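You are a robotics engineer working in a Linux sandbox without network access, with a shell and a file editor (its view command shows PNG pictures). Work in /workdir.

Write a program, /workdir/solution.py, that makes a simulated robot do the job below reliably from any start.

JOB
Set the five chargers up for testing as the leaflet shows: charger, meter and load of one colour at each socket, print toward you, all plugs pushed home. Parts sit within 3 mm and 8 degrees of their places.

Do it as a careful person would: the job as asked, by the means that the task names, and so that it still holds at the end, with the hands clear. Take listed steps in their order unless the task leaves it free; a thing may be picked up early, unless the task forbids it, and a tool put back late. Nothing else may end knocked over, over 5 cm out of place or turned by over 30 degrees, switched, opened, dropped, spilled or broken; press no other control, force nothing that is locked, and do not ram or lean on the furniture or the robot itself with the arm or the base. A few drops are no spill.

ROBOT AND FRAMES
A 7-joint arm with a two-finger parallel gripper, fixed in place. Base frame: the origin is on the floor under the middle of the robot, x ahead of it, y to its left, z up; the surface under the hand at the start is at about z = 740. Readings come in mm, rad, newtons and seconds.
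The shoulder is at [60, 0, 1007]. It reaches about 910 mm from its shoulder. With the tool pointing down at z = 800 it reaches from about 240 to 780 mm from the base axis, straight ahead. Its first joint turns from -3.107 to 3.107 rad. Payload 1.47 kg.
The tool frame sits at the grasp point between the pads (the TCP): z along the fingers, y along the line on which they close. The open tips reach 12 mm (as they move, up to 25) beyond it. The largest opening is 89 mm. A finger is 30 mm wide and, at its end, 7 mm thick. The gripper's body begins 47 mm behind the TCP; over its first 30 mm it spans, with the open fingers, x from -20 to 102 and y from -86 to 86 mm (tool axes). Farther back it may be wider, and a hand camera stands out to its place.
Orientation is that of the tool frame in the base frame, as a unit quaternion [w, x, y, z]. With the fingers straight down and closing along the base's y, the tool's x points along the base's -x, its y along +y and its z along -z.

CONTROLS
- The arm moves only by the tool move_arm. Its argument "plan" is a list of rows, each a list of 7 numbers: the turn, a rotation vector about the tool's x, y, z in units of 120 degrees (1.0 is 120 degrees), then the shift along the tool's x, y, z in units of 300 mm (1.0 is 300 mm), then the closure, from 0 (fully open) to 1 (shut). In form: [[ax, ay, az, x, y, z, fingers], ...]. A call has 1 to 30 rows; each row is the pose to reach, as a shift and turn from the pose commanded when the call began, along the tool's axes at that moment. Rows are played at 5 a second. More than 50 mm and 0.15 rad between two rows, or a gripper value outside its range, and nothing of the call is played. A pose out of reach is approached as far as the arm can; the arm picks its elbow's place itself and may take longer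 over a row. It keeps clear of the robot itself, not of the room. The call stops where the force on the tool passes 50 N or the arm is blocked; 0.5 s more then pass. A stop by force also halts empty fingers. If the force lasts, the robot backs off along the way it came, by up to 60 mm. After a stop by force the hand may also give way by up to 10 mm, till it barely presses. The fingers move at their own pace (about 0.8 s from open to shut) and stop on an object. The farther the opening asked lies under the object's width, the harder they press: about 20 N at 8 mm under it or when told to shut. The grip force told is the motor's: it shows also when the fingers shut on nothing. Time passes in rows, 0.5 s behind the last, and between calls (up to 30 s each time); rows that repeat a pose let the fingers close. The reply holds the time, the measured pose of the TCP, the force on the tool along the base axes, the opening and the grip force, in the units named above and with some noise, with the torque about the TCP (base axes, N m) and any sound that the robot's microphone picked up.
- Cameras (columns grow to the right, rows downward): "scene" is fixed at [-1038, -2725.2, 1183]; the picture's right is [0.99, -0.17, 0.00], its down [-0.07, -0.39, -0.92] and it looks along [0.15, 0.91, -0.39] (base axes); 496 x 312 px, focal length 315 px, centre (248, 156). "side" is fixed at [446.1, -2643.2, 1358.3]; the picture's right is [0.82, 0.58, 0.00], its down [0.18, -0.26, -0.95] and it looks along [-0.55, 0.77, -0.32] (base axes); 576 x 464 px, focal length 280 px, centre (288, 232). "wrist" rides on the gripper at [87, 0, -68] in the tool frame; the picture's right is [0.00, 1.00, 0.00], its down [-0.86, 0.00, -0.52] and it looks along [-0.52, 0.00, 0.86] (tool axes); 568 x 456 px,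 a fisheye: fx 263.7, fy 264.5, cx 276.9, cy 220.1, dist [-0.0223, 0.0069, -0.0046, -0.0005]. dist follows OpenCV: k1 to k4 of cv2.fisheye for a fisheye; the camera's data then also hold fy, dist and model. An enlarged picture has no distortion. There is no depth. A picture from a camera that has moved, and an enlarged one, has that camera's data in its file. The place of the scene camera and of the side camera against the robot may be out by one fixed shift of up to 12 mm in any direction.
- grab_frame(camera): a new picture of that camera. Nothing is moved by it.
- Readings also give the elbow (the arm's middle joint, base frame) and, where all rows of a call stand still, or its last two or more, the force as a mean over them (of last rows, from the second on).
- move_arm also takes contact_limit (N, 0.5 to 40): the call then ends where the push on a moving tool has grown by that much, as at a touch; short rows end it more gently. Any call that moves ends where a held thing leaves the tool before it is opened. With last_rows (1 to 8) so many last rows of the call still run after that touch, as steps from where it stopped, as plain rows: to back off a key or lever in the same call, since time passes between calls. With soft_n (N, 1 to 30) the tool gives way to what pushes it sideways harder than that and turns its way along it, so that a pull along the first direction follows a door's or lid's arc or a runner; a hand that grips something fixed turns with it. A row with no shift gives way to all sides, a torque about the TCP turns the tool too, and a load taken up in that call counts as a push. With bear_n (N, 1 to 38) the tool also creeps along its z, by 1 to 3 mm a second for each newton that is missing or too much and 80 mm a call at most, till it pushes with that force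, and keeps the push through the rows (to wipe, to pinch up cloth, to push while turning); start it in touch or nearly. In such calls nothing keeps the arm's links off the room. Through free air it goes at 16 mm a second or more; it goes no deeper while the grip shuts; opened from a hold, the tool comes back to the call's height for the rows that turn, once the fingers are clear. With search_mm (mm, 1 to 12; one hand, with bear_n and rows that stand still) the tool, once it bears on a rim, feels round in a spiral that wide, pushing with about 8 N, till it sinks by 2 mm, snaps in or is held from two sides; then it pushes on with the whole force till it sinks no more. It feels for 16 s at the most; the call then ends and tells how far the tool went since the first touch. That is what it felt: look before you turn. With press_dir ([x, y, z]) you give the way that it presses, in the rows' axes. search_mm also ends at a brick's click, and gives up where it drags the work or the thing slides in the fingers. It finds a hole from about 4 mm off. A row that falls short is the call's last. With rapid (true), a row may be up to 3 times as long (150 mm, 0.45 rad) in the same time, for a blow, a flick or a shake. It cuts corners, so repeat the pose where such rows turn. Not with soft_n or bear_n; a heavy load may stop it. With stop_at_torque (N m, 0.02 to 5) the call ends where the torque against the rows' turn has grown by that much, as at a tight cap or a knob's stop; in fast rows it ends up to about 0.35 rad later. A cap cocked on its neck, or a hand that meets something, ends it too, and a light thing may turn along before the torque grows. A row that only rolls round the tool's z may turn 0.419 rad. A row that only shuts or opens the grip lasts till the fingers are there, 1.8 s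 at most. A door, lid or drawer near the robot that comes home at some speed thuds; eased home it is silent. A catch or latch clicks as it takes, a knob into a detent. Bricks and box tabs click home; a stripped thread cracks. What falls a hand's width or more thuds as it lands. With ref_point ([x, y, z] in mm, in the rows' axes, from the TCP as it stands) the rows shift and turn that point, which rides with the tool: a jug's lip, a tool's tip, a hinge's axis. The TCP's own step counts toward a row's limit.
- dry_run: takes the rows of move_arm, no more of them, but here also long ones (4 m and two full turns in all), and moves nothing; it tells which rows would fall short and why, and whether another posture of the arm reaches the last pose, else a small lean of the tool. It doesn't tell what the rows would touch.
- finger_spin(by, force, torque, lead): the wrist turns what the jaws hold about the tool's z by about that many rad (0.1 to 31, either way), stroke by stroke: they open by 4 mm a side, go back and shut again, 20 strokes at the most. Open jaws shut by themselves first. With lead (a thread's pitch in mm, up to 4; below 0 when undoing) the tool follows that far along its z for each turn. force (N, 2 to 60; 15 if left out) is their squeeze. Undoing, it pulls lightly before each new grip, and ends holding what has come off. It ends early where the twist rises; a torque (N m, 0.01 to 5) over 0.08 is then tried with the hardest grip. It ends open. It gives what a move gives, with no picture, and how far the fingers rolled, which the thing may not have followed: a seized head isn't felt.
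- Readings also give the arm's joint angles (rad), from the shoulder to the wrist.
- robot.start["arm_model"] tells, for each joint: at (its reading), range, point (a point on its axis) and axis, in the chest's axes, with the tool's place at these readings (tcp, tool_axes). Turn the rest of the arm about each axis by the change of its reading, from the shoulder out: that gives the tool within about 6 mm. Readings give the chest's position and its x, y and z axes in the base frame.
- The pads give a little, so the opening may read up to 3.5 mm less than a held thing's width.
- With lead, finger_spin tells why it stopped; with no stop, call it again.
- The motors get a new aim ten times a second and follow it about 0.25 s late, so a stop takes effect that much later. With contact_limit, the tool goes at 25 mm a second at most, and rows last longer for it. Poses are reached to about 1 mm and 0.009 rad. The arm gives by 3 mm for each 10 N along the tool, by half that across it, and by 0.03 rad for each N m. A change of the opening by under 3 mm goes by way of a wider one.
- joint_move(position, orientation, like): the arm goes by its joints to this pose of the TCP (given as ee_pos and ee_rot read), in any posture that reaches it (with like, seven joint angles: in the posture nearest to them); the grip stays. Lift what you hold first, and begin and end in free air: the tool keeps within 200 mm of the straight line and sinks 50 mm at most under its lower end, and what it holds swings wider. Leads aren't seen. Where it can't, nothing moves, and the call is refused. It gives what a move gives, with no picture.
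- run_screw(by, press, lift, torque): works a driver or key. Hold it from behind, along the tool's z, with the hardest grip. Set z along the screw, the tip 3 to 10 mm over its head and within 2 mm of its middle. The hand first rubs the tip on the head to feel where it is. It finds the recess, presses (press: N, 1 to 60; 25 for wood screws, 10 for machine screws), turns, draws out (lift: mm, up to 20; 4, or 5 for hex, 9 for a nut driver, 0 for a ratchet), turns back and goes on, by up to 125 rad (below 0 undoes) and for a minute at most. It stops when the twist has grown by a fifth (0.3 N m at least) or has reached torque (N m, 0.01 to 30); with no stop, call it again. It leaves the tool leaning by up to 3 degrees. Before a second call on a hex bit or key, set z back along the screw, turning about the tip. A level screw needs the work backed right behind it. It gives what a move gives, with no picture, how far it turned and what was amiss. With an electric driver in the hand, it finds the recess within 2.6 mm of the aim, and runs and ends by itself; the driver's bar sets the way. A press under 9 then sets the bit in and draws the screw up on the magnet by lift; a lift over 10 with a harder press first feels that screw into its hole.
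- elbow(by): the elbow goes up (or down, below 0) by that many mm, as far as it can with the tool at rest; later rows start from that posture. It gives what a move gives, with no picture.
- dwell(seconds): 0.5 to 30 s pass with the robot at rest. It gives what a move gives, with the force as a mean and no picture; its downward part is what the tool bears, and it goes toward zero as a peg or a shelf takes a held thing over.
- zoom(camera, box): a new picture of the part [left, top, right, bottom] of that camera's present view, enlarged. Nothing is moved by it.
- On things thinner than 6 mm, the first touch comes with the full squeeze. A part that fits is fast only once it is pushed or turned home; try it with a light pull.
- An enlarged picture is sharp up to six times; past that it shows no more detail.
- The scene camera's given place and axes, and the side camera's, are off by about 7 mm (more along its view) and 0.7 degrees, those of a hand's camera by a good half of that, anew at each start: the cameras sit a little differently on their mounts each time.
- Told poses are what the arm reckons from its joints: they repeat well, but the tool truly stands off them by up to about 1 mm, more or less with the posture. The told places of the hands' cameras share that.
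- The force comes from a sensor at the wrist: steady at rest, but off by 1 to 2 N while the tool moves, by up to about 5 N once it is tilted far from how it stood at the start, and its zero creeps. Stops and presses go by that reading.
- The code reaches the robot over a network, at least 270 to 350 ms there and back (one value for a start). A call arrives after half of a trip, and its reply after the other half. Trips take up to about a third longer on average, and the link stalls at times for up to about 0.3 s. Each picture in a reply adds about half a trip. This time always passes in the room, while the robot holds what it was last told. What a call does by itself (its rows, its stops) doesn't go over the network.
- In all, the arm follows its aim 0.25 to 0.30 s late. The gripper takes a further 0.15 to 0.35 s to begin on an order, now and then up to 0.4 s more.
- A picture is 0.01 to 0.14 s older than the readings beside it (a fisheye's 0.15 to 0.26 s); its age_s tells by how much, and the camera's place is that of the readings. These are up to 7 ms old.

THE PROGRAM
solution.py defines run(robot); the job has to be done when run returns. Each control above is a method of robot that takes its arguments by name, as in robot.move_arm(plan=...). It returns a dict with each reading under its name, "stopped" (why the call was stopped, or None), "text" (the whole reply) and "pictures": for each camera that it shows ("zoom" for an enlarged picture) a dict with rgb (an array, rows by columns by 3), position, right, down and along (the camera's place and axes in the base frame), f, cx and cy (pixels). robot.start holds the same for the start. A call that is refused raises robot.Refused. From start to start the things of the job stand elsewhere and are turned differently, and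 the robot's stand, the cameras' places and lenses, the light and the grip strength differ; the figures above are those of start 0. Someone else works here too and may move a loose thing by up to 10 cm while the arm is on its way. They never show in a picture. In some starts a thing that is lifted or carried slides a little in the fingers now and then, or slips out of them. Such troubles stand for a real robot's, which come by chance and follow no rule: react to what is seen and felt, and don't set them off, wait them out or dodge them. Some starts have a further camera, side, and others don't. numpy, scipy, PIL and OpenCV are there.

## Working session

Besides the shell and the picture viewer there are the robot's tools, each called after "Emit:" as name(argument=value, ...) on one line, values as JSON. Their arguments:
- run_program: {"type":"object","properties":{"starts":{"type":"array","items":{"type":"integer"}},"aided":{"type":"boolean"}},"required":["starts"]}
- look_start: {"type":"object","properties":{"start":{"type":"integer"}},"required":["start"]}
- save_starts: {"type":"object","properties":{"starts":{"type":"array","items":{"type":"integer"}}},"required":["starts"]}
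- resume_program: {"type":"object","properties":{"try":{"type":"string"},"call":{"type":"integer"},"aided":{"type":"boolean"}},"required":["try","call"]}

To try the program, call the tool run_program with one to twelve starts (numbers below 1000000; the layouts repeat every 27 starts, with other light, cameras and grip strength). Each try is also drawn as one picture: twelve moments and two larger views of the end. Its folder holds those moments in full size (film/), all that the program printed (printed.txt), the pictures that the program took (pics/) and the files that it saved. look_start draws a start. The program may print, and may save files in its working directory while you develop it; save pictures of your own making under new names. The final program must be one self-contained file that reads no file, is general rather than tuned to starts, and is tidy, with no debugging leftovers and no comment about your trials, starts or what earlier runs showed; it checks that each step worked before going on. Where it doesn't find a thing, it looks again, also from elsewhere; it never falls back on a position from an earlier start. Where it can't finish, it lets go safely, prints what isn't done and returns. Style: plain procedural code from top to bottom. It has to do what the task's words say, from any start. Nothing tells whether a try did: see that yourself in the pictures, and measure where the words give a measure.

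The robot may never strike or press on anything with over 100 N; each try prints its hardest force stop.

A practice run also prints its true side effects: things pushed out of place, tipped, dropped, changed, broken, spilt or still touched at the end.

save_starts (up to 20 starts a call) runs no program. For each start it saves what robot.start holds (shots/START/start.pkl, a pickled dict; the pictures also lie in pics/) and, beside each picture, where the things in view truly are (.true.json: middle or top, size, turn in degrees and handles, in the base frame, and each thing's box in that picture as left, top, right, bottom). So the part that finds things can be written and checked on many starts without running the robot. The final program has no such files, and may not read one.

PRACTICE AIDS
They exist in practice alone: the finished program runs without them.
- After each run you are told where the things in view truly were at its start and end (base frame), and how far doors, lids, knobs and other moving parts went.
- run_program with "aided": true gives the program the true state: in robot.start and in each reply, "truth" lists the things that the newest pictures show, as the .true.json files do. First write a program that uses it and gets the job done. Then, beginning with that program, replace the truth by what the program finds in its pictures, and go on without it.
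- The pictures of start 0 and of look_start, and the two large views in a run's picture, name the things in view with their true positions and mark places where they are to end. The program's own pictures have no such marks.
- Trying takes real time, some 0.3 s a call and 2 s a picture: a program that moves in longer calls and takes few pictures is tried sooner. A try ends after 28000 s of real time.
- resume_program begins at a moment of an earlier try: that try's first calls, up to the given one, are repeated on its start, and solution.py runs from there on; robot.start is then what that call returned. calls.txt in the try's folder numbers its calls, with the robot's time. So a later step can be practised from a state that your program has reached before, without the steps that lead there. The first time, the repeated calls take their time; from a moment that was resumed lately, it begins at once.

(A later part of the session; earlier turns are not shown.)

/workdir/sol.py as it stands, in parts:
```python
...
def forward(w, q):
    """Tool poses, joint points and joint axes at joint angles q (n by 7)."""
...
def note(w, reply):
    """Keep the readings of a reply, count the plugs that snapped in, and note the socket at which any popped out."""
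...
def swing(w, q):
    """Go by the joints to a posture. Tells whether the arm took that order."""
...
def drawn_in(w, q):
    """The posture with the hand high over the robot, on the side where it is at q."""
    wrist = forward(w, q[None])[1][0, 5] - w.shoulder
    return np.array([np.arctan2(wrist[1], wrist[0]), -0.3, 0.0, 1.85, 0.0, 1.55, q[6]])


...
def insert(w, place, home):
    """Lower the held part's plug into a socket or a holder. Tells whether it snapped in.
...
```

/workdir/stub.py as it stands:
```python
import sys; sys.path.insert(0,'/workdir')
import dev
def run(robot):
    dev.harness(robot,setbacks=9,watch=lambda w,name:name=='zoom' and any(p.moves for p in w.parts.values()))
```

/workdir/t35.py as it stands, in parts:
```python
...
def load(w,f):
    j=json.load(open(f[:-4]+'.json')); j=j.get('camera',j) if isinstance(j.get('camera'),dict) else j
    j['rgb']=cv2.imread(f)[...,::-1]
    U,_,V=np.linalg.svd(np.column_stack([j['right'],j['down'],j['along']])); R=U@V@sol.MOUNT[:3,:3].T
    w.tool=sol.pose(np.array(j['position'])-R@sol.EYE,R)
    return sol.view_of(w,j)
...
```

Emit:
resume_program(try="041_start154", call=105)

```text
start 154: the program ran to its end; ended at 183 s after 2 calls; force stops 0; side effects: none; picture: runs/042_start154/film.png
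truly, at the start (base frame, mm): white wall charger middle [220.0, 688.0, 760.0], turned 144.0 degrees; blue wall charger middle [154.0, 650.0, 766.0], turned 170.0 degrees; red wall charger middle [162.0, 527.0, 781.0], turned 107.0 degrees; green wall charger middle [90.0, 367.0, 757.0], turned -16.0 degrees; yellow wall charger middle [-6.0, 515.0, 760.0], turned -159.0 degrees; white usb meter middle [250.0, 320.0, 782.0], turned -45.0 degrees; blue usb meter middle [342.0, 228.0, 782.0], turned -45.0 degrees; red usb meter middle [387.0, 182.0, 782.0], turned -45.0 degrees; green usb meter middle [204.0, 366.0, 782.0], turned -45.0 degrees; yellow usb meter middle [296.0, 274.0, 782.0], turned -45.0 degrees; white test load middle [555.0, 97.0, 772.0], turned 171.0 degrees; blue test load middle [627.0, -4.0, 764.0], turned -158.0 degrees; red test load middle [723.0, 178.0, 772.0], turned -71.0 degrees; green test load middle [684.0, 57.0, 764.0], turned 99.0 degrees; yellow test load middle [574.0, 174.0, 772.0], turned -95.0 degrees; black test strip middle [402.0, 380.0, 769.0], turned -45.0 degrees
truly, at the end (base frame, mm): white wall charger middle [220.0, 688.0, 760.0], turned 144.0 degrees; blue wall charger middle [154.0, 650.0, 766.0], turned 173.0 degrees; red wall charger middle [162.0, 527.0, 781.0], turned 107.0 degrees; green wall charger middle [90.0, 367.0, 757.0], turned -16.0 degrees; yellow wall charger middle [-6.0, 515.0, 760.0], turned -159.0 degrees; white usb meter middle [246.0, 324.0, 784.0], turned -45.0 degrees; blue usb meter middle [342.0, 228.0, 782.0], turned -45.0 degrees; red usb meter middle [387.0, 182.0, 782.0], turned -45.0 degrees; yellow usb meter middle [278.0, 293.0, 781.0], turned -45.0 degrees; white test load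 middle [555.0, 97.0, 772.0], turned 171.0 degrees; blue test load middle [627.0, -4.0, 764.0], turned -158.0 degrees; red test load middle [723.0, 178.0, 772.0], turned -71.0 degrees; yellow test load middle [574.0, 174.0, 772.0], turned -95.0 degrees; grey test board middle [363.0, 342.0, 754.0], turned -45.0 degrees; black test strip middle [402.0, 380.0, 769.0], turned -45.0 degrees; charger test leaflet middle [615.0, 521.0, 873.0], turned -46.0 degrees
[ 2.454  0.176 -1.15   2.564  2.279 -0.764  0.48 ] 178.4
True
t: 182.3
ee_pos: [361.2, 223.6, 898.7]
ee_rot: [0.078, 0.508, 0.857, -0.048]
force: [0.2, 0.1, -0.1]
moment: [-0.01, 0.04, -0.01]
width: 88.8
gripper_force: 0.0
joint angles: [0.719, -0.192, 0.009, 2.452, -0.22, 0.937, -1.208]
elbow: [55.9, -3.0, 1304.9]
chest position: [0.0, -0.1, 1006.9]
chest axes: [[1.0, 0.0, 0.0], [0.0, 1.0, 0.0], [0.0, 0.0, 1.0]]
```

View /workdir/runs/042_start154/film.png

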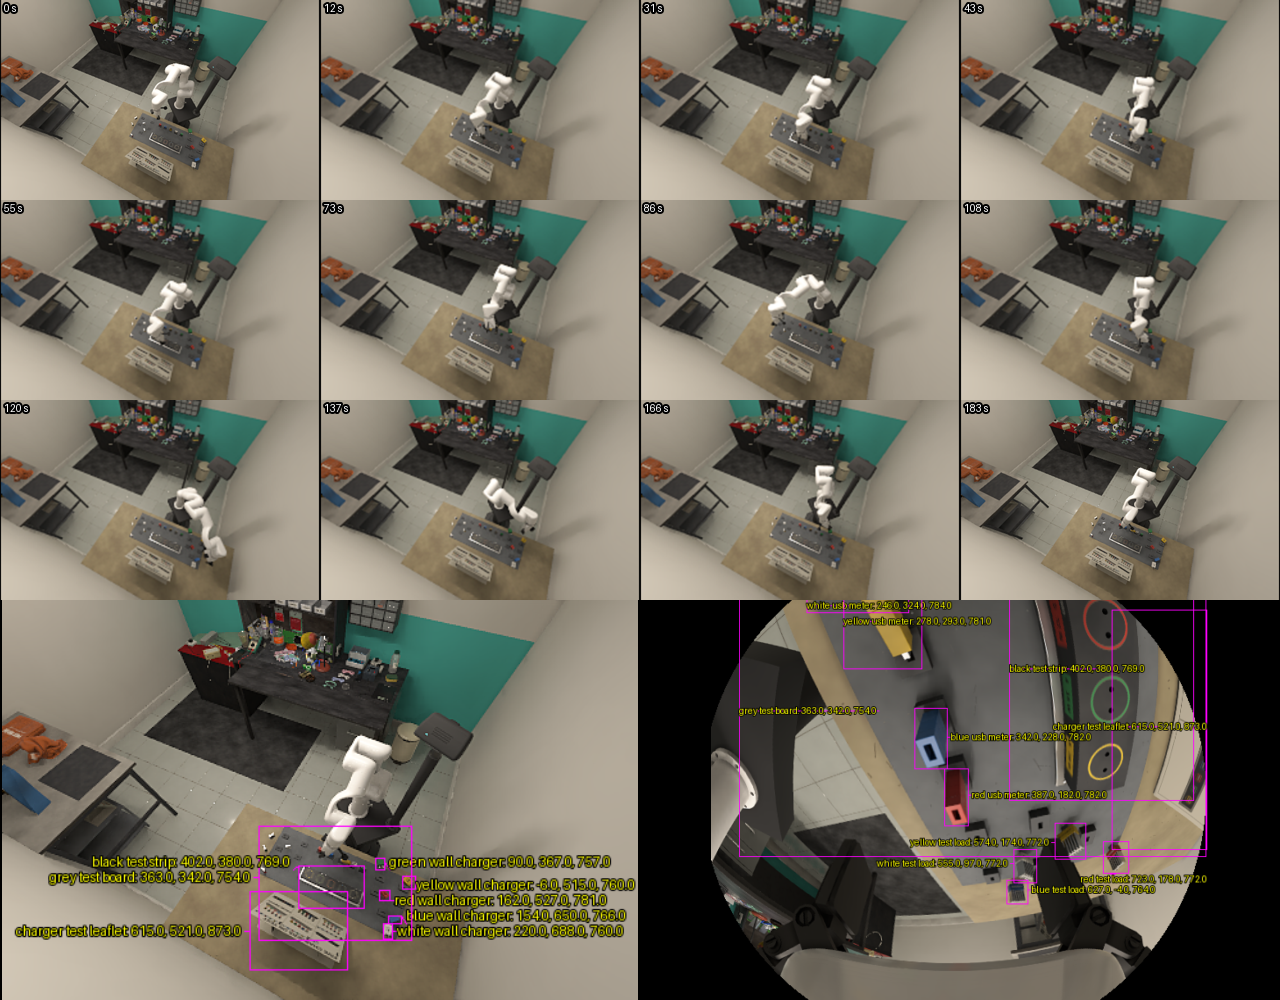

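```bash
cd /workdir; ls runs/042_start154/film; cat runs/042_start154/calls.txt | tail -4
```

```text
00_0s.png
01_12s.png
02_31s.png
03_43s.png
04_55s.png
05_73s.png
06_86s.png
07_108s.png
08_120s.png
09_137s.png
10_166s.png
11_183s.png
104 176.2 s dwell
105 176.6 s zoom
106 178.4 s dwell
107 182.3 s joint_move
```

```bash
cd /workdir; cat > solution.py <<'E'
import sys; sys.path.insert(0,'/workdir')
import pickle,numpy as np
def run(robot):
    import sol
    np.set_printoptions(precision=2,suppress=True)
    w=pickle.load(open('/workdir/runs/041_start154/w.pkl','rb'))
    w.robot=robot; w.held=None
    sol.note(w,robot.dwell(seconds=0.5)); a=w.joints.copy()
    b=np.array([0.71,-0.19,0.02,2.45,-0.22,0.94,-1.21])
    for f in [0.5,1,0.5,0]*4:
        t=w.reply['t']
        try: r=sol.swing(w,a+f*(b-a))
        except Exception as e: r=str(e)[:60]
        print(f,r,round(w.reply['t']-t,1),w.joints-(a+f*(b-a)))
    for f in (0.5,1): sol.swing(w,a+f*(b-a))
    sol.swing(w,sol.drawn_in(w,w.joints))
E
```

```text
(no output)
```

Emit:
resume_program(try="041_start154", call=105)

```text
start 154: the program ran to its end; ended at 224 s after 20 calls; force stops 0; side effects: none; picture: runs/043_start154/film.png
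truly, at the start (base frame, mm): white wall charger middle [220.0, 688.0, 760.0], turned 144.0 degrees; blue wall charger middle [154.0, 650.0, 766.0], turned 170.0 degrees; red wall charger middle [162.0, 527.0, 781.0], turned 107.0 degrees; green wall charger middle [90.0, 367.0, 757.0], turned -16.0 degrees; yellow wall charger middle [-6.0, 515.0, 760.0], turned -159.0 degrees; white usb meter middle [250.0, 320.0, 782.0], turned -45.0 degrees; blue usb meter middle [342.0, 228.0, 782.0], turned -45.0 degrees; red usb meter middle [387.0, 182.0, 782.0], turned -45.0 degrees; green usb meter middle [204.0, 366.0, 782.0], turned -45.0 degrees; yellow usb meter middle [296.0, 274.0, 782.0], turned -45.0 degrees; white test load middle [555.0, 97.0, 772.0], turned 171.0 degrees; blue test load middle [627.0, -4.0, 764.0], turned -158.0 degrees; red test load middle [723.0, 178.0, 772.0], turned -71.0 degrees; green test load middle [684.0, 57.0, 764.0], turned 99.0 degrees; yellow test load middle [574.0, 174.0, 772.0], turned -95.0 degrees; black test strip middle [402.0, 380.0, 769.0], turned -45.0 degrees
truly, at the end (base frame, mm): white wall charger middle [220.0, 688.0, 760.0], turned 144.0 degrees; blue wall charger middle [154.0, 650.0, 766.0], turned 170.0 degrees; red wall charger middle [162.0, 527.0, 781.0], turned 107.0 degrees; green wall charger middle [90.0, 367.0, 757.0], turned -16.0 degrees; yellow wall charger middle [-6.0, 515.0, 760.0], turned -159.0 degrees; white usb meter middle [250.0, 320.0, 782.0], turned -45.0 degrees; blue usb meter middle [342.0, 228.0, 782.0], turned -45.0 degrees; red usb meter middle [387.0, 182.0, 782.0], turned -45.0 degrees; green usb meter middle [204.0, 366.0, 782.0], turned -45.0 degrees; yellow usb meter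 middle [296.0, 274.0, 782.0], turned -45.0 degrees; white test load middle [555.0, 97.0, 772.0], turned 171.0 degrees; blue test load middle [627.0, -4.0, 764.0], turned -158.0 degrees; red test load middle [723.0, 178.0, 772.0], turned -71.0 degrees; green test load middle [684.0, 57.0, 764.0], turned 99.0 degrees; yellow test load middle [574.0, 174.0, 772.0], turned -95.0 degrees; black test strip middle [402.0, 380.0, 769.0], turned -45.0 degrees
0.5 True 2.5 [ 0.24  0.   -0.25 -0.    0.01  0.   -0.01]
1 True 2.4 [-0.02 -0.    0.02  0.    0.01 -0.   -0.01]
0.5 True 2.5 [-0.07 -0.    0.07  0.   -0.    0.    0.  ]
0 True 2.4 [-0.08 -0.04  0.09  0.01 -0.04 -0.03  0.04]
0.5 True 2.4 [ 0.29 -0.   -0.29  0.01 -0.04 -0.01  0.03]
1 True 2.5 [-0.02 -0.    0.02  0.    0.   -0.   -0.01]
0.5 True 2.5 [-0.12  0.    0.12  0.   -0.01 -0.    0.01]
0 True 2.4 [-0.07 -0.04  0.08  0.02 -0.04 -0.03  0.05]
0.5 True 2.4 [ 0.3  -0.   -0.3   0.    0.   -0.01  0.  ]
1 True 2.4 [-0.02  0.    0.01 -0.    0.01  0.   -0.01]
0.5 True 2.5 [-0.14  0.    0.14 -0.    0.02  0.   -0.02]
0 True 2.4 [-0.09 -0.03  0.1   0.01 -0.03 -0.02  0.04]
0.5 True 2.4 [ 0.28 -0.   -0.29  0.   -0.02  0.    0.01]
1 True 2.6 [-0.01  0.    0.01 -0.    0.    0.   -0.  ]
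0.5 True 2.5 [-0.11 -0.    0.11  0.   -0.02  0.    0.02]
0 True 2.4 [-0.08 -0.04  0.09  0.01 -0.04 -0.03  0.04]
```

```bash
cd /workdir; cat > t50.py <<'E'
import pickle,numpy as np,sol
from sol import *
np.set_printoptions(precision=2,suppress=True,linewidth=220)
rows=pickle.load(open('jm3.pkl','rb')); o=pickle.load(open('jm4.pkl','rb'))
print(len(rows),len(o))
W={}
for r,x in zip(rows,o):
    if r[9]=='ref':
        if r[0] not in W: W[r[0]]=pickle.load(open(r[0]+'/w.pkl','rb'))
        w=W[r[0]]
        p=forward(w,np.array([r[2],r[3]]))[0][:,:3,3]
        print(r[0][5:8],r[0][14:],r[2],r[3],p[0].round().astype(int),p[1].round().astype(int),x[[1,2,4,5]].round().astype(int))
E
timeout 500 python3 t50.py
```

```text
8676 8676
031 90 [ 0.74 -0.55 -1.13  2.65 -2.18  0.1   1.61] [-0.41  0.62  0.79  1.61  0.02  2.08 -2.63] [484 -51 933] [386 121 960] [181 245  33  47]
031 90 [ 0.95 -0.33 -0.19  2.62  2.8  -0.71  1.39] [ 0.28  0.29 -0.05  1.92  0.02  0.94 -0.83] [274 114 884] [575 123 884] [161 219   0   3]
031 90 [ 0.11 -0.38 -0.98  2.35  1.81  0.94  2.71] [ 0.57 -0.61 -0.5   2.58 -0.54  0.64 -2.71] [ 487 -308 1152] [ 481   14 1015] [33 94 14 56]
031 91 [ 0.39 -0.29  0.94  2.65 -1.13  0.16 -1.46] [-0.01 -0.18  0.85  2.22 -2.81 -0.18  2.94] [170 431 888] [366 388 980] [44 55  0 34]
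031 92 [ 1.44  0.49  0.1   1.76 -0.71  0.6  -1.87] [ 1.87  0.23 -0.32  2.18 -1.73  0.61  2.29] [130 652 883] [152 578 915] [ 7  7  0 54]
031 92 [-0.35  0.69  0.79  1.43 -1.23  0.71  0.23] [-1.35  0.32  1.82  2.19 -2.15 -0.1  -1.4 ] [ 803  129 1008] [ 503  316 1050] [103 108   0  36]
031 94 [-0.88 -0.48  0.19  2.23  0.84  1.53 -1.31] [-1.05 -0.88  0.67  2.85  1.39  1.26 -1.33] [ 425  -64 1111] [406  13 942] [40 40  0 91]
031 95 [-0.19  0.36  1.56  2.56 -1.65  1.33  2.48] [ 0.06  0.43 -0.19  1.4   0.01  1.84 -0.13] [325 347 879] [519 -51 990] [71 98  5 93]
031 95 [ 0.27 -0.15  0.31  2.53 -0.74  0.57 -1.55] [-0.22 -0.16  0.72  2.58 -2.19  0.45  2.59] [452 191 892] [495 186 907] [ 8 18  0 52]
031 97 [ 2.31 -0.03 -0.82  2.53  2.54  0.47 -2.77] [ 0.77  0.08 -0.27  2.23  0.46  0.36  2.48] [ 70 491 887] [551 275 939] [65 69  0 47]
031 97 [ 1.39  0.16 -0.08  2.13 -0.63  0.96 -1.17] [-0.58  0.16  1.42  2.32 -2.69  0.29  2.59] [275 435 889] [413 412 934] [46 67  0 48]
032 106 [ 0.87  0.55  0.54  1.79 -0.79  0.43 -2.44] [ 1.9  -0.02 -0.65  2.4  -2.08  0.47  2.36] [206 657 890] [263 491 934] [20 21 11 47]
032 107 [ 0.62  0.61  0.12  1.54  0.71  1.15 -1.99] [ 0.35 -0.37  0.53  2.57 -1.79 -0.07 -1.17] [426 498 891] [292 392 965] [138 147   2  36]
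032 121 [ 0.07  0.03  0.2   2.   -1.04  0.62  1.82] [-0.62 -0.47  0.79  2.4  -2.6  -0.24  2.94] [ 660   93 1069] [483 112 984] [ 87 107   0  32]
032 121 [ 1.42 -0.26 -0.49  2.55  2.71 -0.75  0.65] [ 0.89  0.06 -0.22  2.16  1.36  0.12 -0.  ] [267 154 883] [ 556  336 1007] [38 63  0 -1]
032 121 [ 0.65 -0.26 -1.6   2.    0.49  1.5   2.09] [ 2.13  0.4  -2.5   2.58  0.88  0.54  2.09] [ 382 -254 1024] [ 478 -143  947] [49 79 39 59]
032 121 [-1.03  0.71  0.23  1.54  0.84  1.42 -2.25] [-0.74 -0.3   0.4   2.58  0.72  0.43  2.21] [ 560 -277  886] [ 487 -143  940] [39 40  0 53]
032 121 [-1.03  0.7   0.23  1.55  0.85  1.42 -2.25] [-0.74 -0.3   0.4   2.58  0.72  0.43  2.21] [ 560 -276  887] [ 487 -143  940] [38 39  0 53]
032 82 [-1.62 -0.16  1.5   2.41 -1.45  0.72  2.25] [-1.55 -0.45  0.73  2.6   0.75  0.44  2.52] [ 529 -178  937] [ 355 -335  957] [53 55 37 53]
032 83 [ 1.6   0.66 -0.02  1.54 -0.65  1.78  2.52] [ 2.23 -0.39 -1.63  2.46 -1.11  0.27 -2.4 ] [212 444 889] [434 322 885] [144 162   0  43]
032 83 [ 0.04 -0.21  0.3   2.67  2.14  0.38 -2.35] [-0.29 -0.43  0.82  2.43  1.05  0.5   2.13] [469 152 890] [ 476  274 1017] [15 21  0 46]
038 111 [ 0.08 -0.3   0.53  2.62  2.77 -0.74  0.31] [ 0.2  -0.11  0.14  2.37 -0.16  1.25 -1.71] [295  36 889] [371  72 891] [211 246   2   0]
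038 111 [-0.47 -0.33  0.37  2.28 -1.2   0.5   1.18] [-0.59 -0.57  0.8   2.6  -2.36 -0.32 -0.4 ] [ 585  -96 1125] [413 122 919] [90 91  0 29]
038 111 [-0.61 -0.59  0.81  2.6  -2.33 -0.33 -0.44] [ 0.06 -0.34  0.17  2.8  -1.88  0.11 -1.06] [417 120 924] [418 120 873] [18 28  0 29]
038 111 [-0.05  0.58 -0.01  1.54  0.57  1.49  0.8 ] [-0.36 -0.33  0.19  2.67  2.05  0.16 -2.09] [581 101 890] [ 473 -112  929] [113 145   0  40]
039 108 [-1.15 -0.81  0.69  2.79  1.19  0.9   2.78] [-1.12 -0.86  0.57  2.71  1.03  1.    2.9 ] [ 409 -111  942] [ 409 -110  991] [ 2  2  0 80]
039 114 [ 1.51  1.23  0.3   0.43 -0.36  1.33 -2.77] [1.17 1.03 0.06 0.71 0.12 1.42 1.44] [ 73 759 879] [281 666 887] [ 9  9  0 85]
039 114 [ 1.5   1.03 -0.16  0.79 -0.39  1.4  -1.4 ] [ 1.33  0.46  0.2   1.87 -1.75  0.67  2.13] [268 667 887] [184 659 911] [55 85  0 64]
039 114 [1.   0.72 0.06 1.38 0.79 0.98 1.4 ] [ 1.75  0.3  -1.    2.27  2.37  0.26 -2.21] [299 650 889] [477 350 882] [61 86  0 42]
039 114 [ 0.41 -0.02  0.75  2.2  -0.75  0.82 -1.66] [-0.84  0.37  1.61  2.38 -2.63  0.34  2.32] [340 426 960] [425 386 936] [31 48 11 48]
039 114 [ 0.27  0.3   0.11  1.85  0.15  1.09 -0.17] [ 1.19 -0.35 -0.63  2.43  1.82  0.07 -2.09] [531 217 897] [ 510  228 1022] [ 89 113   0  38]
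039 120 [ 0.44 -0.57 -0.44  2.81  2.69 -0.73  0.66] [ 0.77 -0.8  -0.73  2.85 -0.73  1.17 -0.67] [243 -55 864] [305 -21 865] [205 236   0   1]
039 120 [-0.67 -0.81  0.07  2.58  0.11  1.46  0.52] [-1.15 -0.83  0.33  2.49  0.39  1.57  0.9 ] [ 261 -111 1003] [ 276 -117 1026] [ 4  4  0 96]
039 120 [-1.37 -0.53  1.22  2.45 -2.52 -0.99 -0.2 ] [-0.59 -0.13  0.63  2.18 -1.26 -0.03 -0.25] [314  50 886] [ 642  108 1104] [ 64  82   0 -25]
039 120 [-0.82 -0.25  0.81  2.25 -1.73 -0.33 -0.19] [-0.59 -0.13  0.63  2.18 -1.26 -0.03 -0.25] [ 573  147 1055] [ 642  108 1104] [10 12  0 29]
039 120 [ 1.05 -0.5  -0.99  2.53  2.29 -0.46  0.55] [ 0.66 -0.11 -0.52  2.23  1.15  0.24 -0.13] [427 -52 894] [ 633   66 1053] [69 77  0 22]
039 120 [ 0.95 -0.38 -0.85  2.43  1.88 -0.24  0.35] [ 0.79 -0.24 -0.68  2.33  1.53  0.01  0.09] [534 -60 977] [ 603  -12 1042] [ 8  9  0 32]
039 129 [0.73 0.9  0.08 1.06 0.67 1.27 1.32] [ 1.09  0.33 -0.67  2.05  1.71  0.39 -1.79] [444 579 890] [619 276 928] [59 89  0 53]
039 129 [0.78 0.9  0.09 1.01 0.48 1.26 1.44] [ 1.35  0.23 -0.68  2.13  2.54  0.28 -2.48] [446 579 890] [532 367 937] [101 144   0  44]
039 129 [ 0.72  0.54  0.35  1.75 -0.66  0.45 -2.4 ] [ 1.14  0.36  0.04  1.98 -2.1   0.4   2.32] [416 579 890] [327 589 911] [ 2  7  0 47]
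039 130 [ 0.15  0.15  1.28  2.42 -1.96  0.03  1.77] [ 0.23 -0.26  1.28  2.49 -1.38  0.34 -1.09] [ 47 485 882] [129 482 911] [10 10  0 41]
039 130 [ 0.3   0.14  0.13  2.24  0.83  1.27 -2.41] [-1.01  0.1   1.61  2.32  0.68  1.09  0.98] [339 304 893] [313 326 909] [ 2  3  0 79]
039 138 [-0.05  0.58 -0.01  1.54  0.57  1.49  0.8 ] [ 0.06 -0.3  -0.24  2.62  2.04  0.09 -2.21] [581 101 888] [ 482 -115  929] [122 145   0  38]
039 148 [-0.28 -0.01  0.97  2.41 -1.1   0.68 -1.2 ] [ 0.77 -0.32 -0.76  2.68 -2.42  0.25  2.29] [477 230 892] [479  49 892] [61 63  0 45]
039 148 [ 1.62 -0.32 -0.66  2.56  2.63 -0.77  0.72] [ 0.96  0.04 -0.29  2.16  1.33  0.11  0.02] [268 154 882] [ 558  335 1020] [35 64  0 -2]
039 148 [ 1.39 -0.19 -0.52  2.42  2.21 -0.47  0.47] [ 1.18 -0.08 -0.41  2.3   1.77 -0.18  0.25] [419 212 934] [512 277 994] [ 5  8  0 21]
039 148 [ 0.45  0.01 -1.23  2.13  1.    0.89  1.94] [ 2.07  0.27 -2.38  2.62  1.04  0.38  1.94] [ 518 -280 1000] [ 475 -144  896] [32 45  2 56]
040 136 [-1.55 -0.11  1.45  2.41 -1.48  0.77  2.25] [-1.54 -0.46  0.71  2.61  0.74  0.45  2.52] [ 530 -176  938] [ 350 -334  956] [59 62 44 54]
040 136 [-1.59 -0.93  0.39  2.69  1.44  0.87  2.74] [-1.23 -0.84  0.12  2.74  1.76  0.62  2.52] [ 314 -316 1114] [ 309 -331 1130] [ 9 11  0 61]
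040 137 [ 1.6   0.66 -0.02  1.54 -0.65  1.77  2.52] [ 2.24 -0.38 -1.64  2.46 -1.11  0.27 -2.4 ] [211 445 890] [434 321 883] [145 162   0  43]
040 137 [ 0.44 -0.19 -0.11  2.65  2.17  0.32 -2.43] [-0.21 -0.39  0.76  2.44  0.99  0.46  2.17] [470 152 888] [ 475  275 1012] [20 30  0 44]
040 139 [ 1.5   0.34  0.    1.9  -0.65  0.96 -1.26] [ 1.34 -0.09  0.02  2.54 -2.06  0.56  2.44] [195 537 890] [220 464 917] [48 49  0 58]
040 142 [ 1.09  0.22 -0.01  1.9  -0.42  0.81 -0.68] [ 0.39  0.42 -0.03  2.07 -1.78 -0.61 -0.29] [377 491 958] [457 362 874] [114 114   0  11]
040 142 [ 1.46  1.01 -0.01  0.73 -0.16  1.33 -1.94] [ 0.78  0.74 -0.34  1.26  0.32  1.02  2.75] [179 711 897] [644 372 899] [63 64  4 80]
040 142 [ 0.8   0.89 -0.03  1.07 -0.72  1.27 -1.33] [ 0.47  0.33  0.7   2.05 -1.71  0.41  1.79] [644 378 889] [331 562 931] [62 87  0 61]
040 144 [ 1.51  0.06 -1.24  2.21  0.33  1.06  2.53] [ 2.34  0.46 -2.66  2.56  0.69  0.58  2.32] [453 162 901] [ 484 -117  985] [52 53 19 58]
040 144 [ 1.01 -0.34 -0.24  2.62  2.77 -0.71  1.42] [ 0.27  0.29 -0.04  1.91  0.02  0.94 -0.83] [275 115 884] [578 124 887] [163 220   0   3]
040 144 [ 0.11 -0.11 -0.11  2.59 -2.51 -0.7  -0.58] [ 0.76 -0.3   0.06  2.65 -0.22  0.85 -1.17] [298 129 864] [306 215 869] [157 171   0   4]
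040 144 [-0.01 -0.36  0.98  2.56  2.83 -0.52  1.27] [-1.65 -0.26  0.93  2.55  1.89  0.78 -2.21] [309 173 889] [ 484 -246  942] [116 117   0  18]
040 146 [ 1.45  0.49  0.1   1.76 -0.72  0.6  -1.87] [ 1.83  0.23 -0.27  2.18 -1.74  0.62  2.29] [129 653 883] [148 579 914] [ 7  7  0 54]
040 146 [ 0.39  0.49 -0.06  1.86  2.07  0.46 -2.32] [-0.62 -0.24  1.17  2.18  0.57  0.6   2.55] [686 257 885] [ 504  317 1016] [72 90  0 48]
041 149 [ 0.96 -0.16 -0.38  2.53 -0.9   0.63 -1.45] [-0.38 -0.19  0.88  2.57 -2.2   0.42  2.63] [450 190 892] [496 188 910] [21 34  0 52]
041 150 [ 1.75  0.94 -0.01  0.91 -0.44  1.57 -0.98] [ 0.36 -0.17  1.47  2.48 -1.49  0.71  2.32] [ 57 638 881] [ 58 480 912] [126 130   0  64]
041 150 [ 0.74 -0.02  1.08  2.28 -1.37  0.83  1.92] [ 0.36 -0.17  1.47  2.48 -1.49  0.71  2.32] [ 56 531 977] [ 58 480 912] [ 4  8  0 64]
041 150 [-0.84 -0.38  1.5   1.89  0.21  1.29  2.65] [ 0.36 -0.17  1.47  2.48 -1.49  0.71  2.32] [ 401  327 1017] [ 58 480 912] [48 88  0 64]
041 150 [ 0.05 -0.25  1.48  2.33 -1.04  0.84  2.39] [ 0.36 -0.17  1.47  2.48 -1.49  0.71  2.32] [211 463 960] [ 58 480 912] [ 9 10  0 64]
041 151 [-0.13  0.49  1.55  2.46  2.93  0.28  2.72] [-0.11 -0.01  0.6   2.17  0.32  0.5   2.59] [ 71 489 889] [547 278 992] [93 95 10 50]
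041 151 [ 1.41  0.14 -0.1   2.17 -0.67  0.92 -1.17] [-0.61  0.18  1.45  2.32 -2.67  0.29  2.55] [276 432 889] [412 412 936] [41 59  0 48]
041 154 [ 2.25 -0.06 -0.64  2.57  2.54  0.48 -2.78] [ 2.72  0.43 -2.29  2.21  0.68  0.81  2.44] [ 10 478 886] [ 479  278 1061] [114 119   4  50]
041 154 [ 1.38  0.52  0.03  1.82 -2.04  0.45  2.31] [ 0.4  -0.07  0.7   2.4  -0.38  0.32 -2.48] [208 672 889] [299 457 934] [16 18  0 44]
041 154 [ 1.75  0.35  0.15  2.09 -1.22  1.27  2.4 ] [ 2.14 -0.49 -1.29  2.42 -1.04  0.53 -2.32] [ 99 506 888] [390 367 939] [77 86  0 51]
041 155 [ 1.32  0.1   0.    2.24 -0.76  0.74 -1.4 ] [ 2.06 -0.6  -1.36  2.56 -2.54  0.45  2.06] [255 460 893] [403 349 930] [ 97 121   0  56]
```

```bash
cd /workdir; cp stub.py solution.py; cat ed.py; cat runs/041_start150/log.txt | cut -c1-170 | head -120
```

```text
def edit(p,*pairs):
    s=open(p).read()
    for a,b in pairs:
        assert s.count(a)==1,(p,a,s.count(a))
        s=s.replace(a,b)
    open(p,'w').write(s)
calibration 0.26 10 [ 1.8 -2.6  1.3] 740.0609272821613
leaflet 0.57 [174.  42.   0.] -0.03
found yellow charger 0.77 3 ([-104.0, 375.0, 29.0], 'z', [0.27, -0.96, -0.0], 'print', [0.65, 0.18, -0.73])
found green charger 0.74 3 ([-114.0, 201.0, 29.0], 'z', [-0.67, -0.75, 0.0], 'print', [0.63, -0.56, 0.53])
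found blue meter 0.79 3 ([-150.0, -64.0, 47.0], 'z', [0.0, 0.0, 1.0], 'print', [-1.0, 0.02, 0.0])
found red meter 0.77 3 ([-150.0, -129.0, 47.0], 'z', [0.01, -0.0, 1.0], 'print', [-1.0, 0.03, 0.01])
found blue charger 0.88 3 ([-55.0, 468.0, 11.0], 'z', [-0.42, 0.91, 0.01], 'print', [0.0, 0.01, -1.0])
found red charger 0.81 3 ([21.0, 237.0, 20.0], 'z', [0.99, 0.11, 0.01], 'print', [-0.01, -0.01, 1.0])
found yellow meter 0.87 3 ([-150.0, 1.0, 46.0], 'z', [-0.0, -0.01, 1.0], 'print', [-1.0, 0.01, -0.0])
nothing at [-150.  133.   41.] (np.float64(0.15267667427510692), 'green', 'meter')
nothing at [-147.  135.   76.] (np.float64(0.17339694068235864), 'green', 'meter')
nothing at [-154.  129.    7.] (np.float64(0.20206780514578232), 'green', 'meter')
found red load 0.85 3 ([64.0, -295.0, 36.0], 'z', [-0.0, -0.0, 1.0], 'print', [0.82, -0.57, -0.0])
found yellow load 0.69 3 ([-72.0, -299.0, 23.0], 'z', [-0.13, -0.99, -0.04], 'print', [-0.99, 0.13, 0.0])
found blue load 0.76 3 ([-207.0, -345.0, 37.0], 'z', [-0.0, -0.0, 1.0], 'print', [0.55, 0.83, 0.0])
recentred green meter 31
nothing at [-150.  131.   47.] (np.float64(0.21569376364710696), 'green', 'meter')
nothing at [-148.  133.   46.] (np.float64(0.21696192520212937), 'green', 'meter')
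nothing at [-148.  171.   22.] (np.float64(0.33090015172570514), 'green', 'meter')
nothing at [-139.  174.   59.] (np.float64(0.4307907557373672), 'green', 'meter')
recentred green meter 37
nothing at [-150.  131.   47.] (np.float64(0.1952318685449687), 'green', 'meter')
nothing at [-144.  171.   20.] (np.float64(0.41599796105762193), 'green', 'meter')
nothing at [-148.  133.   52.] (np.float64(0.1940633855225931), 'green', 'meter')
nothing at [-141.  174.   59.] (np.float64(0.3843422575892082), 'green', 'meter')
nothing at [-144.  128.   13.] (np.float64(0.22094867062516613), 'green', 'meter')
nothing at [-152.  169.   23.] (np.float64(0.1266799864250428), 'green', 'load')
nothing at [-151.  127.   37.] (np.float64(0.19066199125341896), 'green', 'meter')
found green load 0.8 3 ([-117.0, -325.0, 37.0], 'z', [0.0, -0.0, 1.0], 'print', [-0.83, 0.56, 0.0])
nothing at [-166.  155.   52.] (np.float64(0.1660786597991481), 'green', 'meter')
nothing at [-161.  199.    9.] (np.float64(0.17729903099830038), 'green', 'meter')
1027 blue charger -> holder cost 2.9 36.0 50.0 [30, 60]
  second look 0.94 96 0.2 0.5 lead 11 ink 0.7
  gripped 35.9 28 [-0.3 -0.2  0.8]
refused [ 1.75  0.94 -0.01  0.91 -0.44  1.57 -0.98] [ 0.36 -0.17  1.47  2.48 -1.49  0.71  2.32]
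refused [ 0.74 -0.02  1.08  2.28 -1.37  0.83  1.92] [ 0.36 -0.17  1.47  2.48 -1.49  0.71  2.32]
led [ 0.76 -0.03  1.1   2.47 -1.55  0.84  2.32]
strayed [ 0.76 -0.03  1.1   2.47 -1.55  0.84  2.32] [ 0.36 -0.17  1.47  2.48 -1.49  0.71  2.32]
refused [ 0.76 -0.03  1.1   2.47 -1.55  0.84  2.32] [ 0.36 -0.17  1.47  2.48 -1.49  0.71  2.32]
led [ 0.76 -0.03  1.11  2.48 -1.57  0.85  2.34]
strayed [ 0.76 -0.03  1.11  2.48 -1.57  0.85  2.34] [ 0.36 -0.17  1.47  2.48 -1.49  0.71  2.32]
refused [ 0.76 -0.03  1.11  2.48 -1.57  0.85  2.34] [ 0.36 -0.17  1.47  2.48 -1.49  0.71  2.32]
led [ 0.76 -0.03  1.1   2.48 -1.56  0.84  2.33]
strayed [ 0.76 -0.03  1.1   2.48 -1.56  0.84  2.33] [ 0.36 -0.17  1.47  2.48 -1.49  0.71  2.32]
refused [ 0.76 -0.03  1.1   2.48 -1.56  0.84  2.33] [ 0.36 -0.17  1.47  2.48 -1.49  0.71  2.32]
led [ 0.76 -0.03  1.1   2.48 -1.56  0.84  2.33]
strayed [ 0.76 -0.03  1.1   2.48 -1.56  0.84  2.33] [ 0.36 -0.17  1.47  2.48 -1.49  0.71  2.32]
refused [ 0.76 -0.03  1.1   2.48 -1.56  0.84  2.33] [ 0.36 -0.17  1.47  2.48 -1.49  0.71  2.32]
led [ 0.76 -0.02  1.11  2.48 -1.57  0.86  2.33]
strayed [ 0.76 -0.02  1.11  2.48 -1.57  0.86  2.33] [ 0.36 -0.17  1.47  2.48 -1.49  0.71  2.32]
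PRINT Setback: the blue charger could not be brought to a place.
refused [ 0.78 -0.18  1.05  2.48 -1.42  0.73  2.21] [-0.84 -0.35  1.51  1.89  0.18  1.29  2.67]
  strip [0.85 1.4 ] -0.1 0.63
refused [-0.84 -0.38  1.5   1.89  0.21  1.29  2.65] [ 0.36 -0.17  1.47  2.48 -1.49  0.71  2.32]
refused [ 0.05 -0.25  1.48  2.33 -1.04  0.84  2.39] [ 0.36 -0.17  1.47  2.48 -1.49  0.71  2.32]
led [ 0.38 -0.12  1.46  2.48 -1.52  0.77  2.34]
  in hand 0.96 [-0.    1.35  0.38] [-0.3  0.   0. ]
  lowered [-0.1 -0.1  0. ] [ 0.2 -1.1  3.5] idle [ 0.2 -0.4  0.1]
1126 blue charger -> goal cost 0.0 36.0 50.0 [0, 0]
refused [ 1.1   0.28  0.94  2.52 -1.71  1.15  2.59] [ 1.1  -0.21  0.87  2.55 -1.34  0.82  2.25]
led [ 0.19  0.42  1.92  2.54 -1.61  1.34  2.3 ]
strayed [ 0.19  0.42  1.92  2.54 -1.61  1.34  2.3 ] [ 1.1  -0.21  0.87  2.55 -1.34  0.82  2.25]
  second look 0.93 110 0.4 0.7 lead 16 ink 0.8
  gripped 35.9 27 [-0.4  0.   0.2]
  in hand 0.86 [-0.08 -0.66  0.14] [ 0.1  0.  -0. ]
  lowered [-0.1  0.1 10.4] [ 0.5  1.1 -3.9] idle [-0.1 -0.2 -0.1]
  pushed 0 [-0.6  0.4  5.3] 0.8
  in hand 0.89 [-0.26  0.16 -0.73] [-0.7  0.  -0. ]
  pressed 4.0 0 [0.9 1.4 5.1] [-0.3 -0.1  0.6]
  pressed 18.0 1 [ 1.3  2.6 -0.1] [-2.1 -2.4 17.2]
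1208 red charger -> flat cost 2.8 36.0 43.0 [1, 0]
  second look 0.95 122 0.2 0.6 lead 22 ink 1.0
  gripped 35.9 28 [-0.8 -0.1  0.4]
  in hand 0.91 [-0.07  0.72 -0.39] [-0.1  0.  -0. ]
1263 red charger -> goal cost 2.0 36.0 50.0 [40, 50]
  second look 0.94 82 0.4 0.5 lead 15 ink 0.2
  gripped 35.9 27 [-0.1  0.7  0. ]
  in hand 0.95 [0.06 0.24 0.15] [0.6 0.  0. ]
  lowered [ 0.2  0.4 11.3] [ 0.4 -0.1 -2.8] idle [-0.1 -0.5  0.5]
  pushed 0 [0.1 0.2 5.8] 0.8
  in hand 0.96 [0.06 0.22 0.08] [0.4 0.  0. ]
  pressed 4.0 0 [1.4 1.2 4.7] [-0.9  0.   0.7]
  pressed 18.0 1 [1.8 3.5 0.1] [-2.7 -1.5 15.4]
1340 green charger -> flat cost 5.4 46.0 60.0 [32, 0]
  second look 0.06 123 0.0 0.0 lead 0 ink -0.7
PRINT Setback: the green charger is not where it was.
  strip [0.6 1.3] -0.1 0.57
found green charger 0.78 3 ([-136.0, 180.0, 26.0], 'z', [-0.72, -0.7, 0.01], 'print', [0.7, -0.72, 0.0])
found green meter 0.79 3 ([-150.0, 131.0, 47.0], 'z', [-0.01, -0.01, 1.0], 'print', [-1.0, -0.01, -0.01])
found white charger 0.83 3 ([116.0, 269.0, 17.0], 'z', [-0.23, -0.97, 0.06], 'print', [0.25, 0.0, 0.97])
found white meter 0.79 3 ([-150.0, 66.0, 47.0], 'z', [-0.0, -0.0, 1.0], 'print', [-1.0, 0.01, -0.0])
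nothing at [-46. 137.  39.] (np.float64(0.4063393019097929), 'white', 'load')
nothing at [ -9. 138.  69.] (np.float64(0.37056691781602885), 'white', 'load')
nothing at [101. 219.   9.] (np.float64(0.15379109669132418), 'white', 'load')
nothing at [-214.  -45.    8.] (np.float64(0.10352567876135561), 'white', 'load')
1580 white charger -> goal cost 1.8 36.0 50.0 [58, 30]
  second look 0.98 124 0.3 0.7 lead 25 ink 1.0
  gripped 35.9 27 [-0.5  0.4  0.5]
  in hand 0.87 [-0.27 -0.25 -0.11] [ 0.3 -0.   0. ]
  lowered [-0.6 -0.2 11.3] [-0.2  0.3 -3.1] idle [-0.8 -0.2  0.1]
  pushed 0 [-0.9 -0.4  5.6] 0.7
  in hand 0.95 [-0.39 -0.29 -0.07] [ 0.1 -0.   0. ]
  pressed 4.0 0 [1. 2. 5.] [-1.3 -0.2  0.8]
  pressed 18.0 0 [2.9 4.8 3.6] [-1.7 -2.4 18.7]
  pressed 27.0 1 [ 1.2  2.8 -0.4] [-2.5 -3.2 27.7]
1662 green charger -> flat cost 2.8 24.0 38.0 [10, 10]
  second look 0.92 119 0.2 0.5 lead 18 ink 0.0
  gripped 23.9 28 [-1.1  0.1  0.4]
  in hand 0.88 [-0.34  0.02  0.12] [0. 0. 0.]
1722 green charger -> goal cost 2.1 24.0 38.0 [50, 40]
  second look 0.75 79 0.1 0.3 lead 17 ink 0.0
  gripped 23.9 28 [-1.8 -0.5  0.7]
  in hand 0.89 [-0.9   0.   -0.23] [-0.  1.  0.]
  lowered [0.1 0.  9.9] [ 0.   1.3 -2.8] idle [-0.7  0.9  0.3]
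  pushed 0 [0.3 0.2 4.7] 1.2
  in hand 0.9 [-0.8  -0.01 -0.03] [-0.   0.5 -0. ]
  pressed 4.0 0 [1.8 0.4 4.7] [-1.3  0.   1.3]
  pressed 18.0 0 [3.9 2.7 3.8] [-3.2 -0.8 17.8]
  pressed 27.0 1 [ 1.6  0.9 -0.5] [-2.8 -2.8 27.8]
1800 yellow charger -> flat cost 4.9 46.0 60.0 [43, 0]
```

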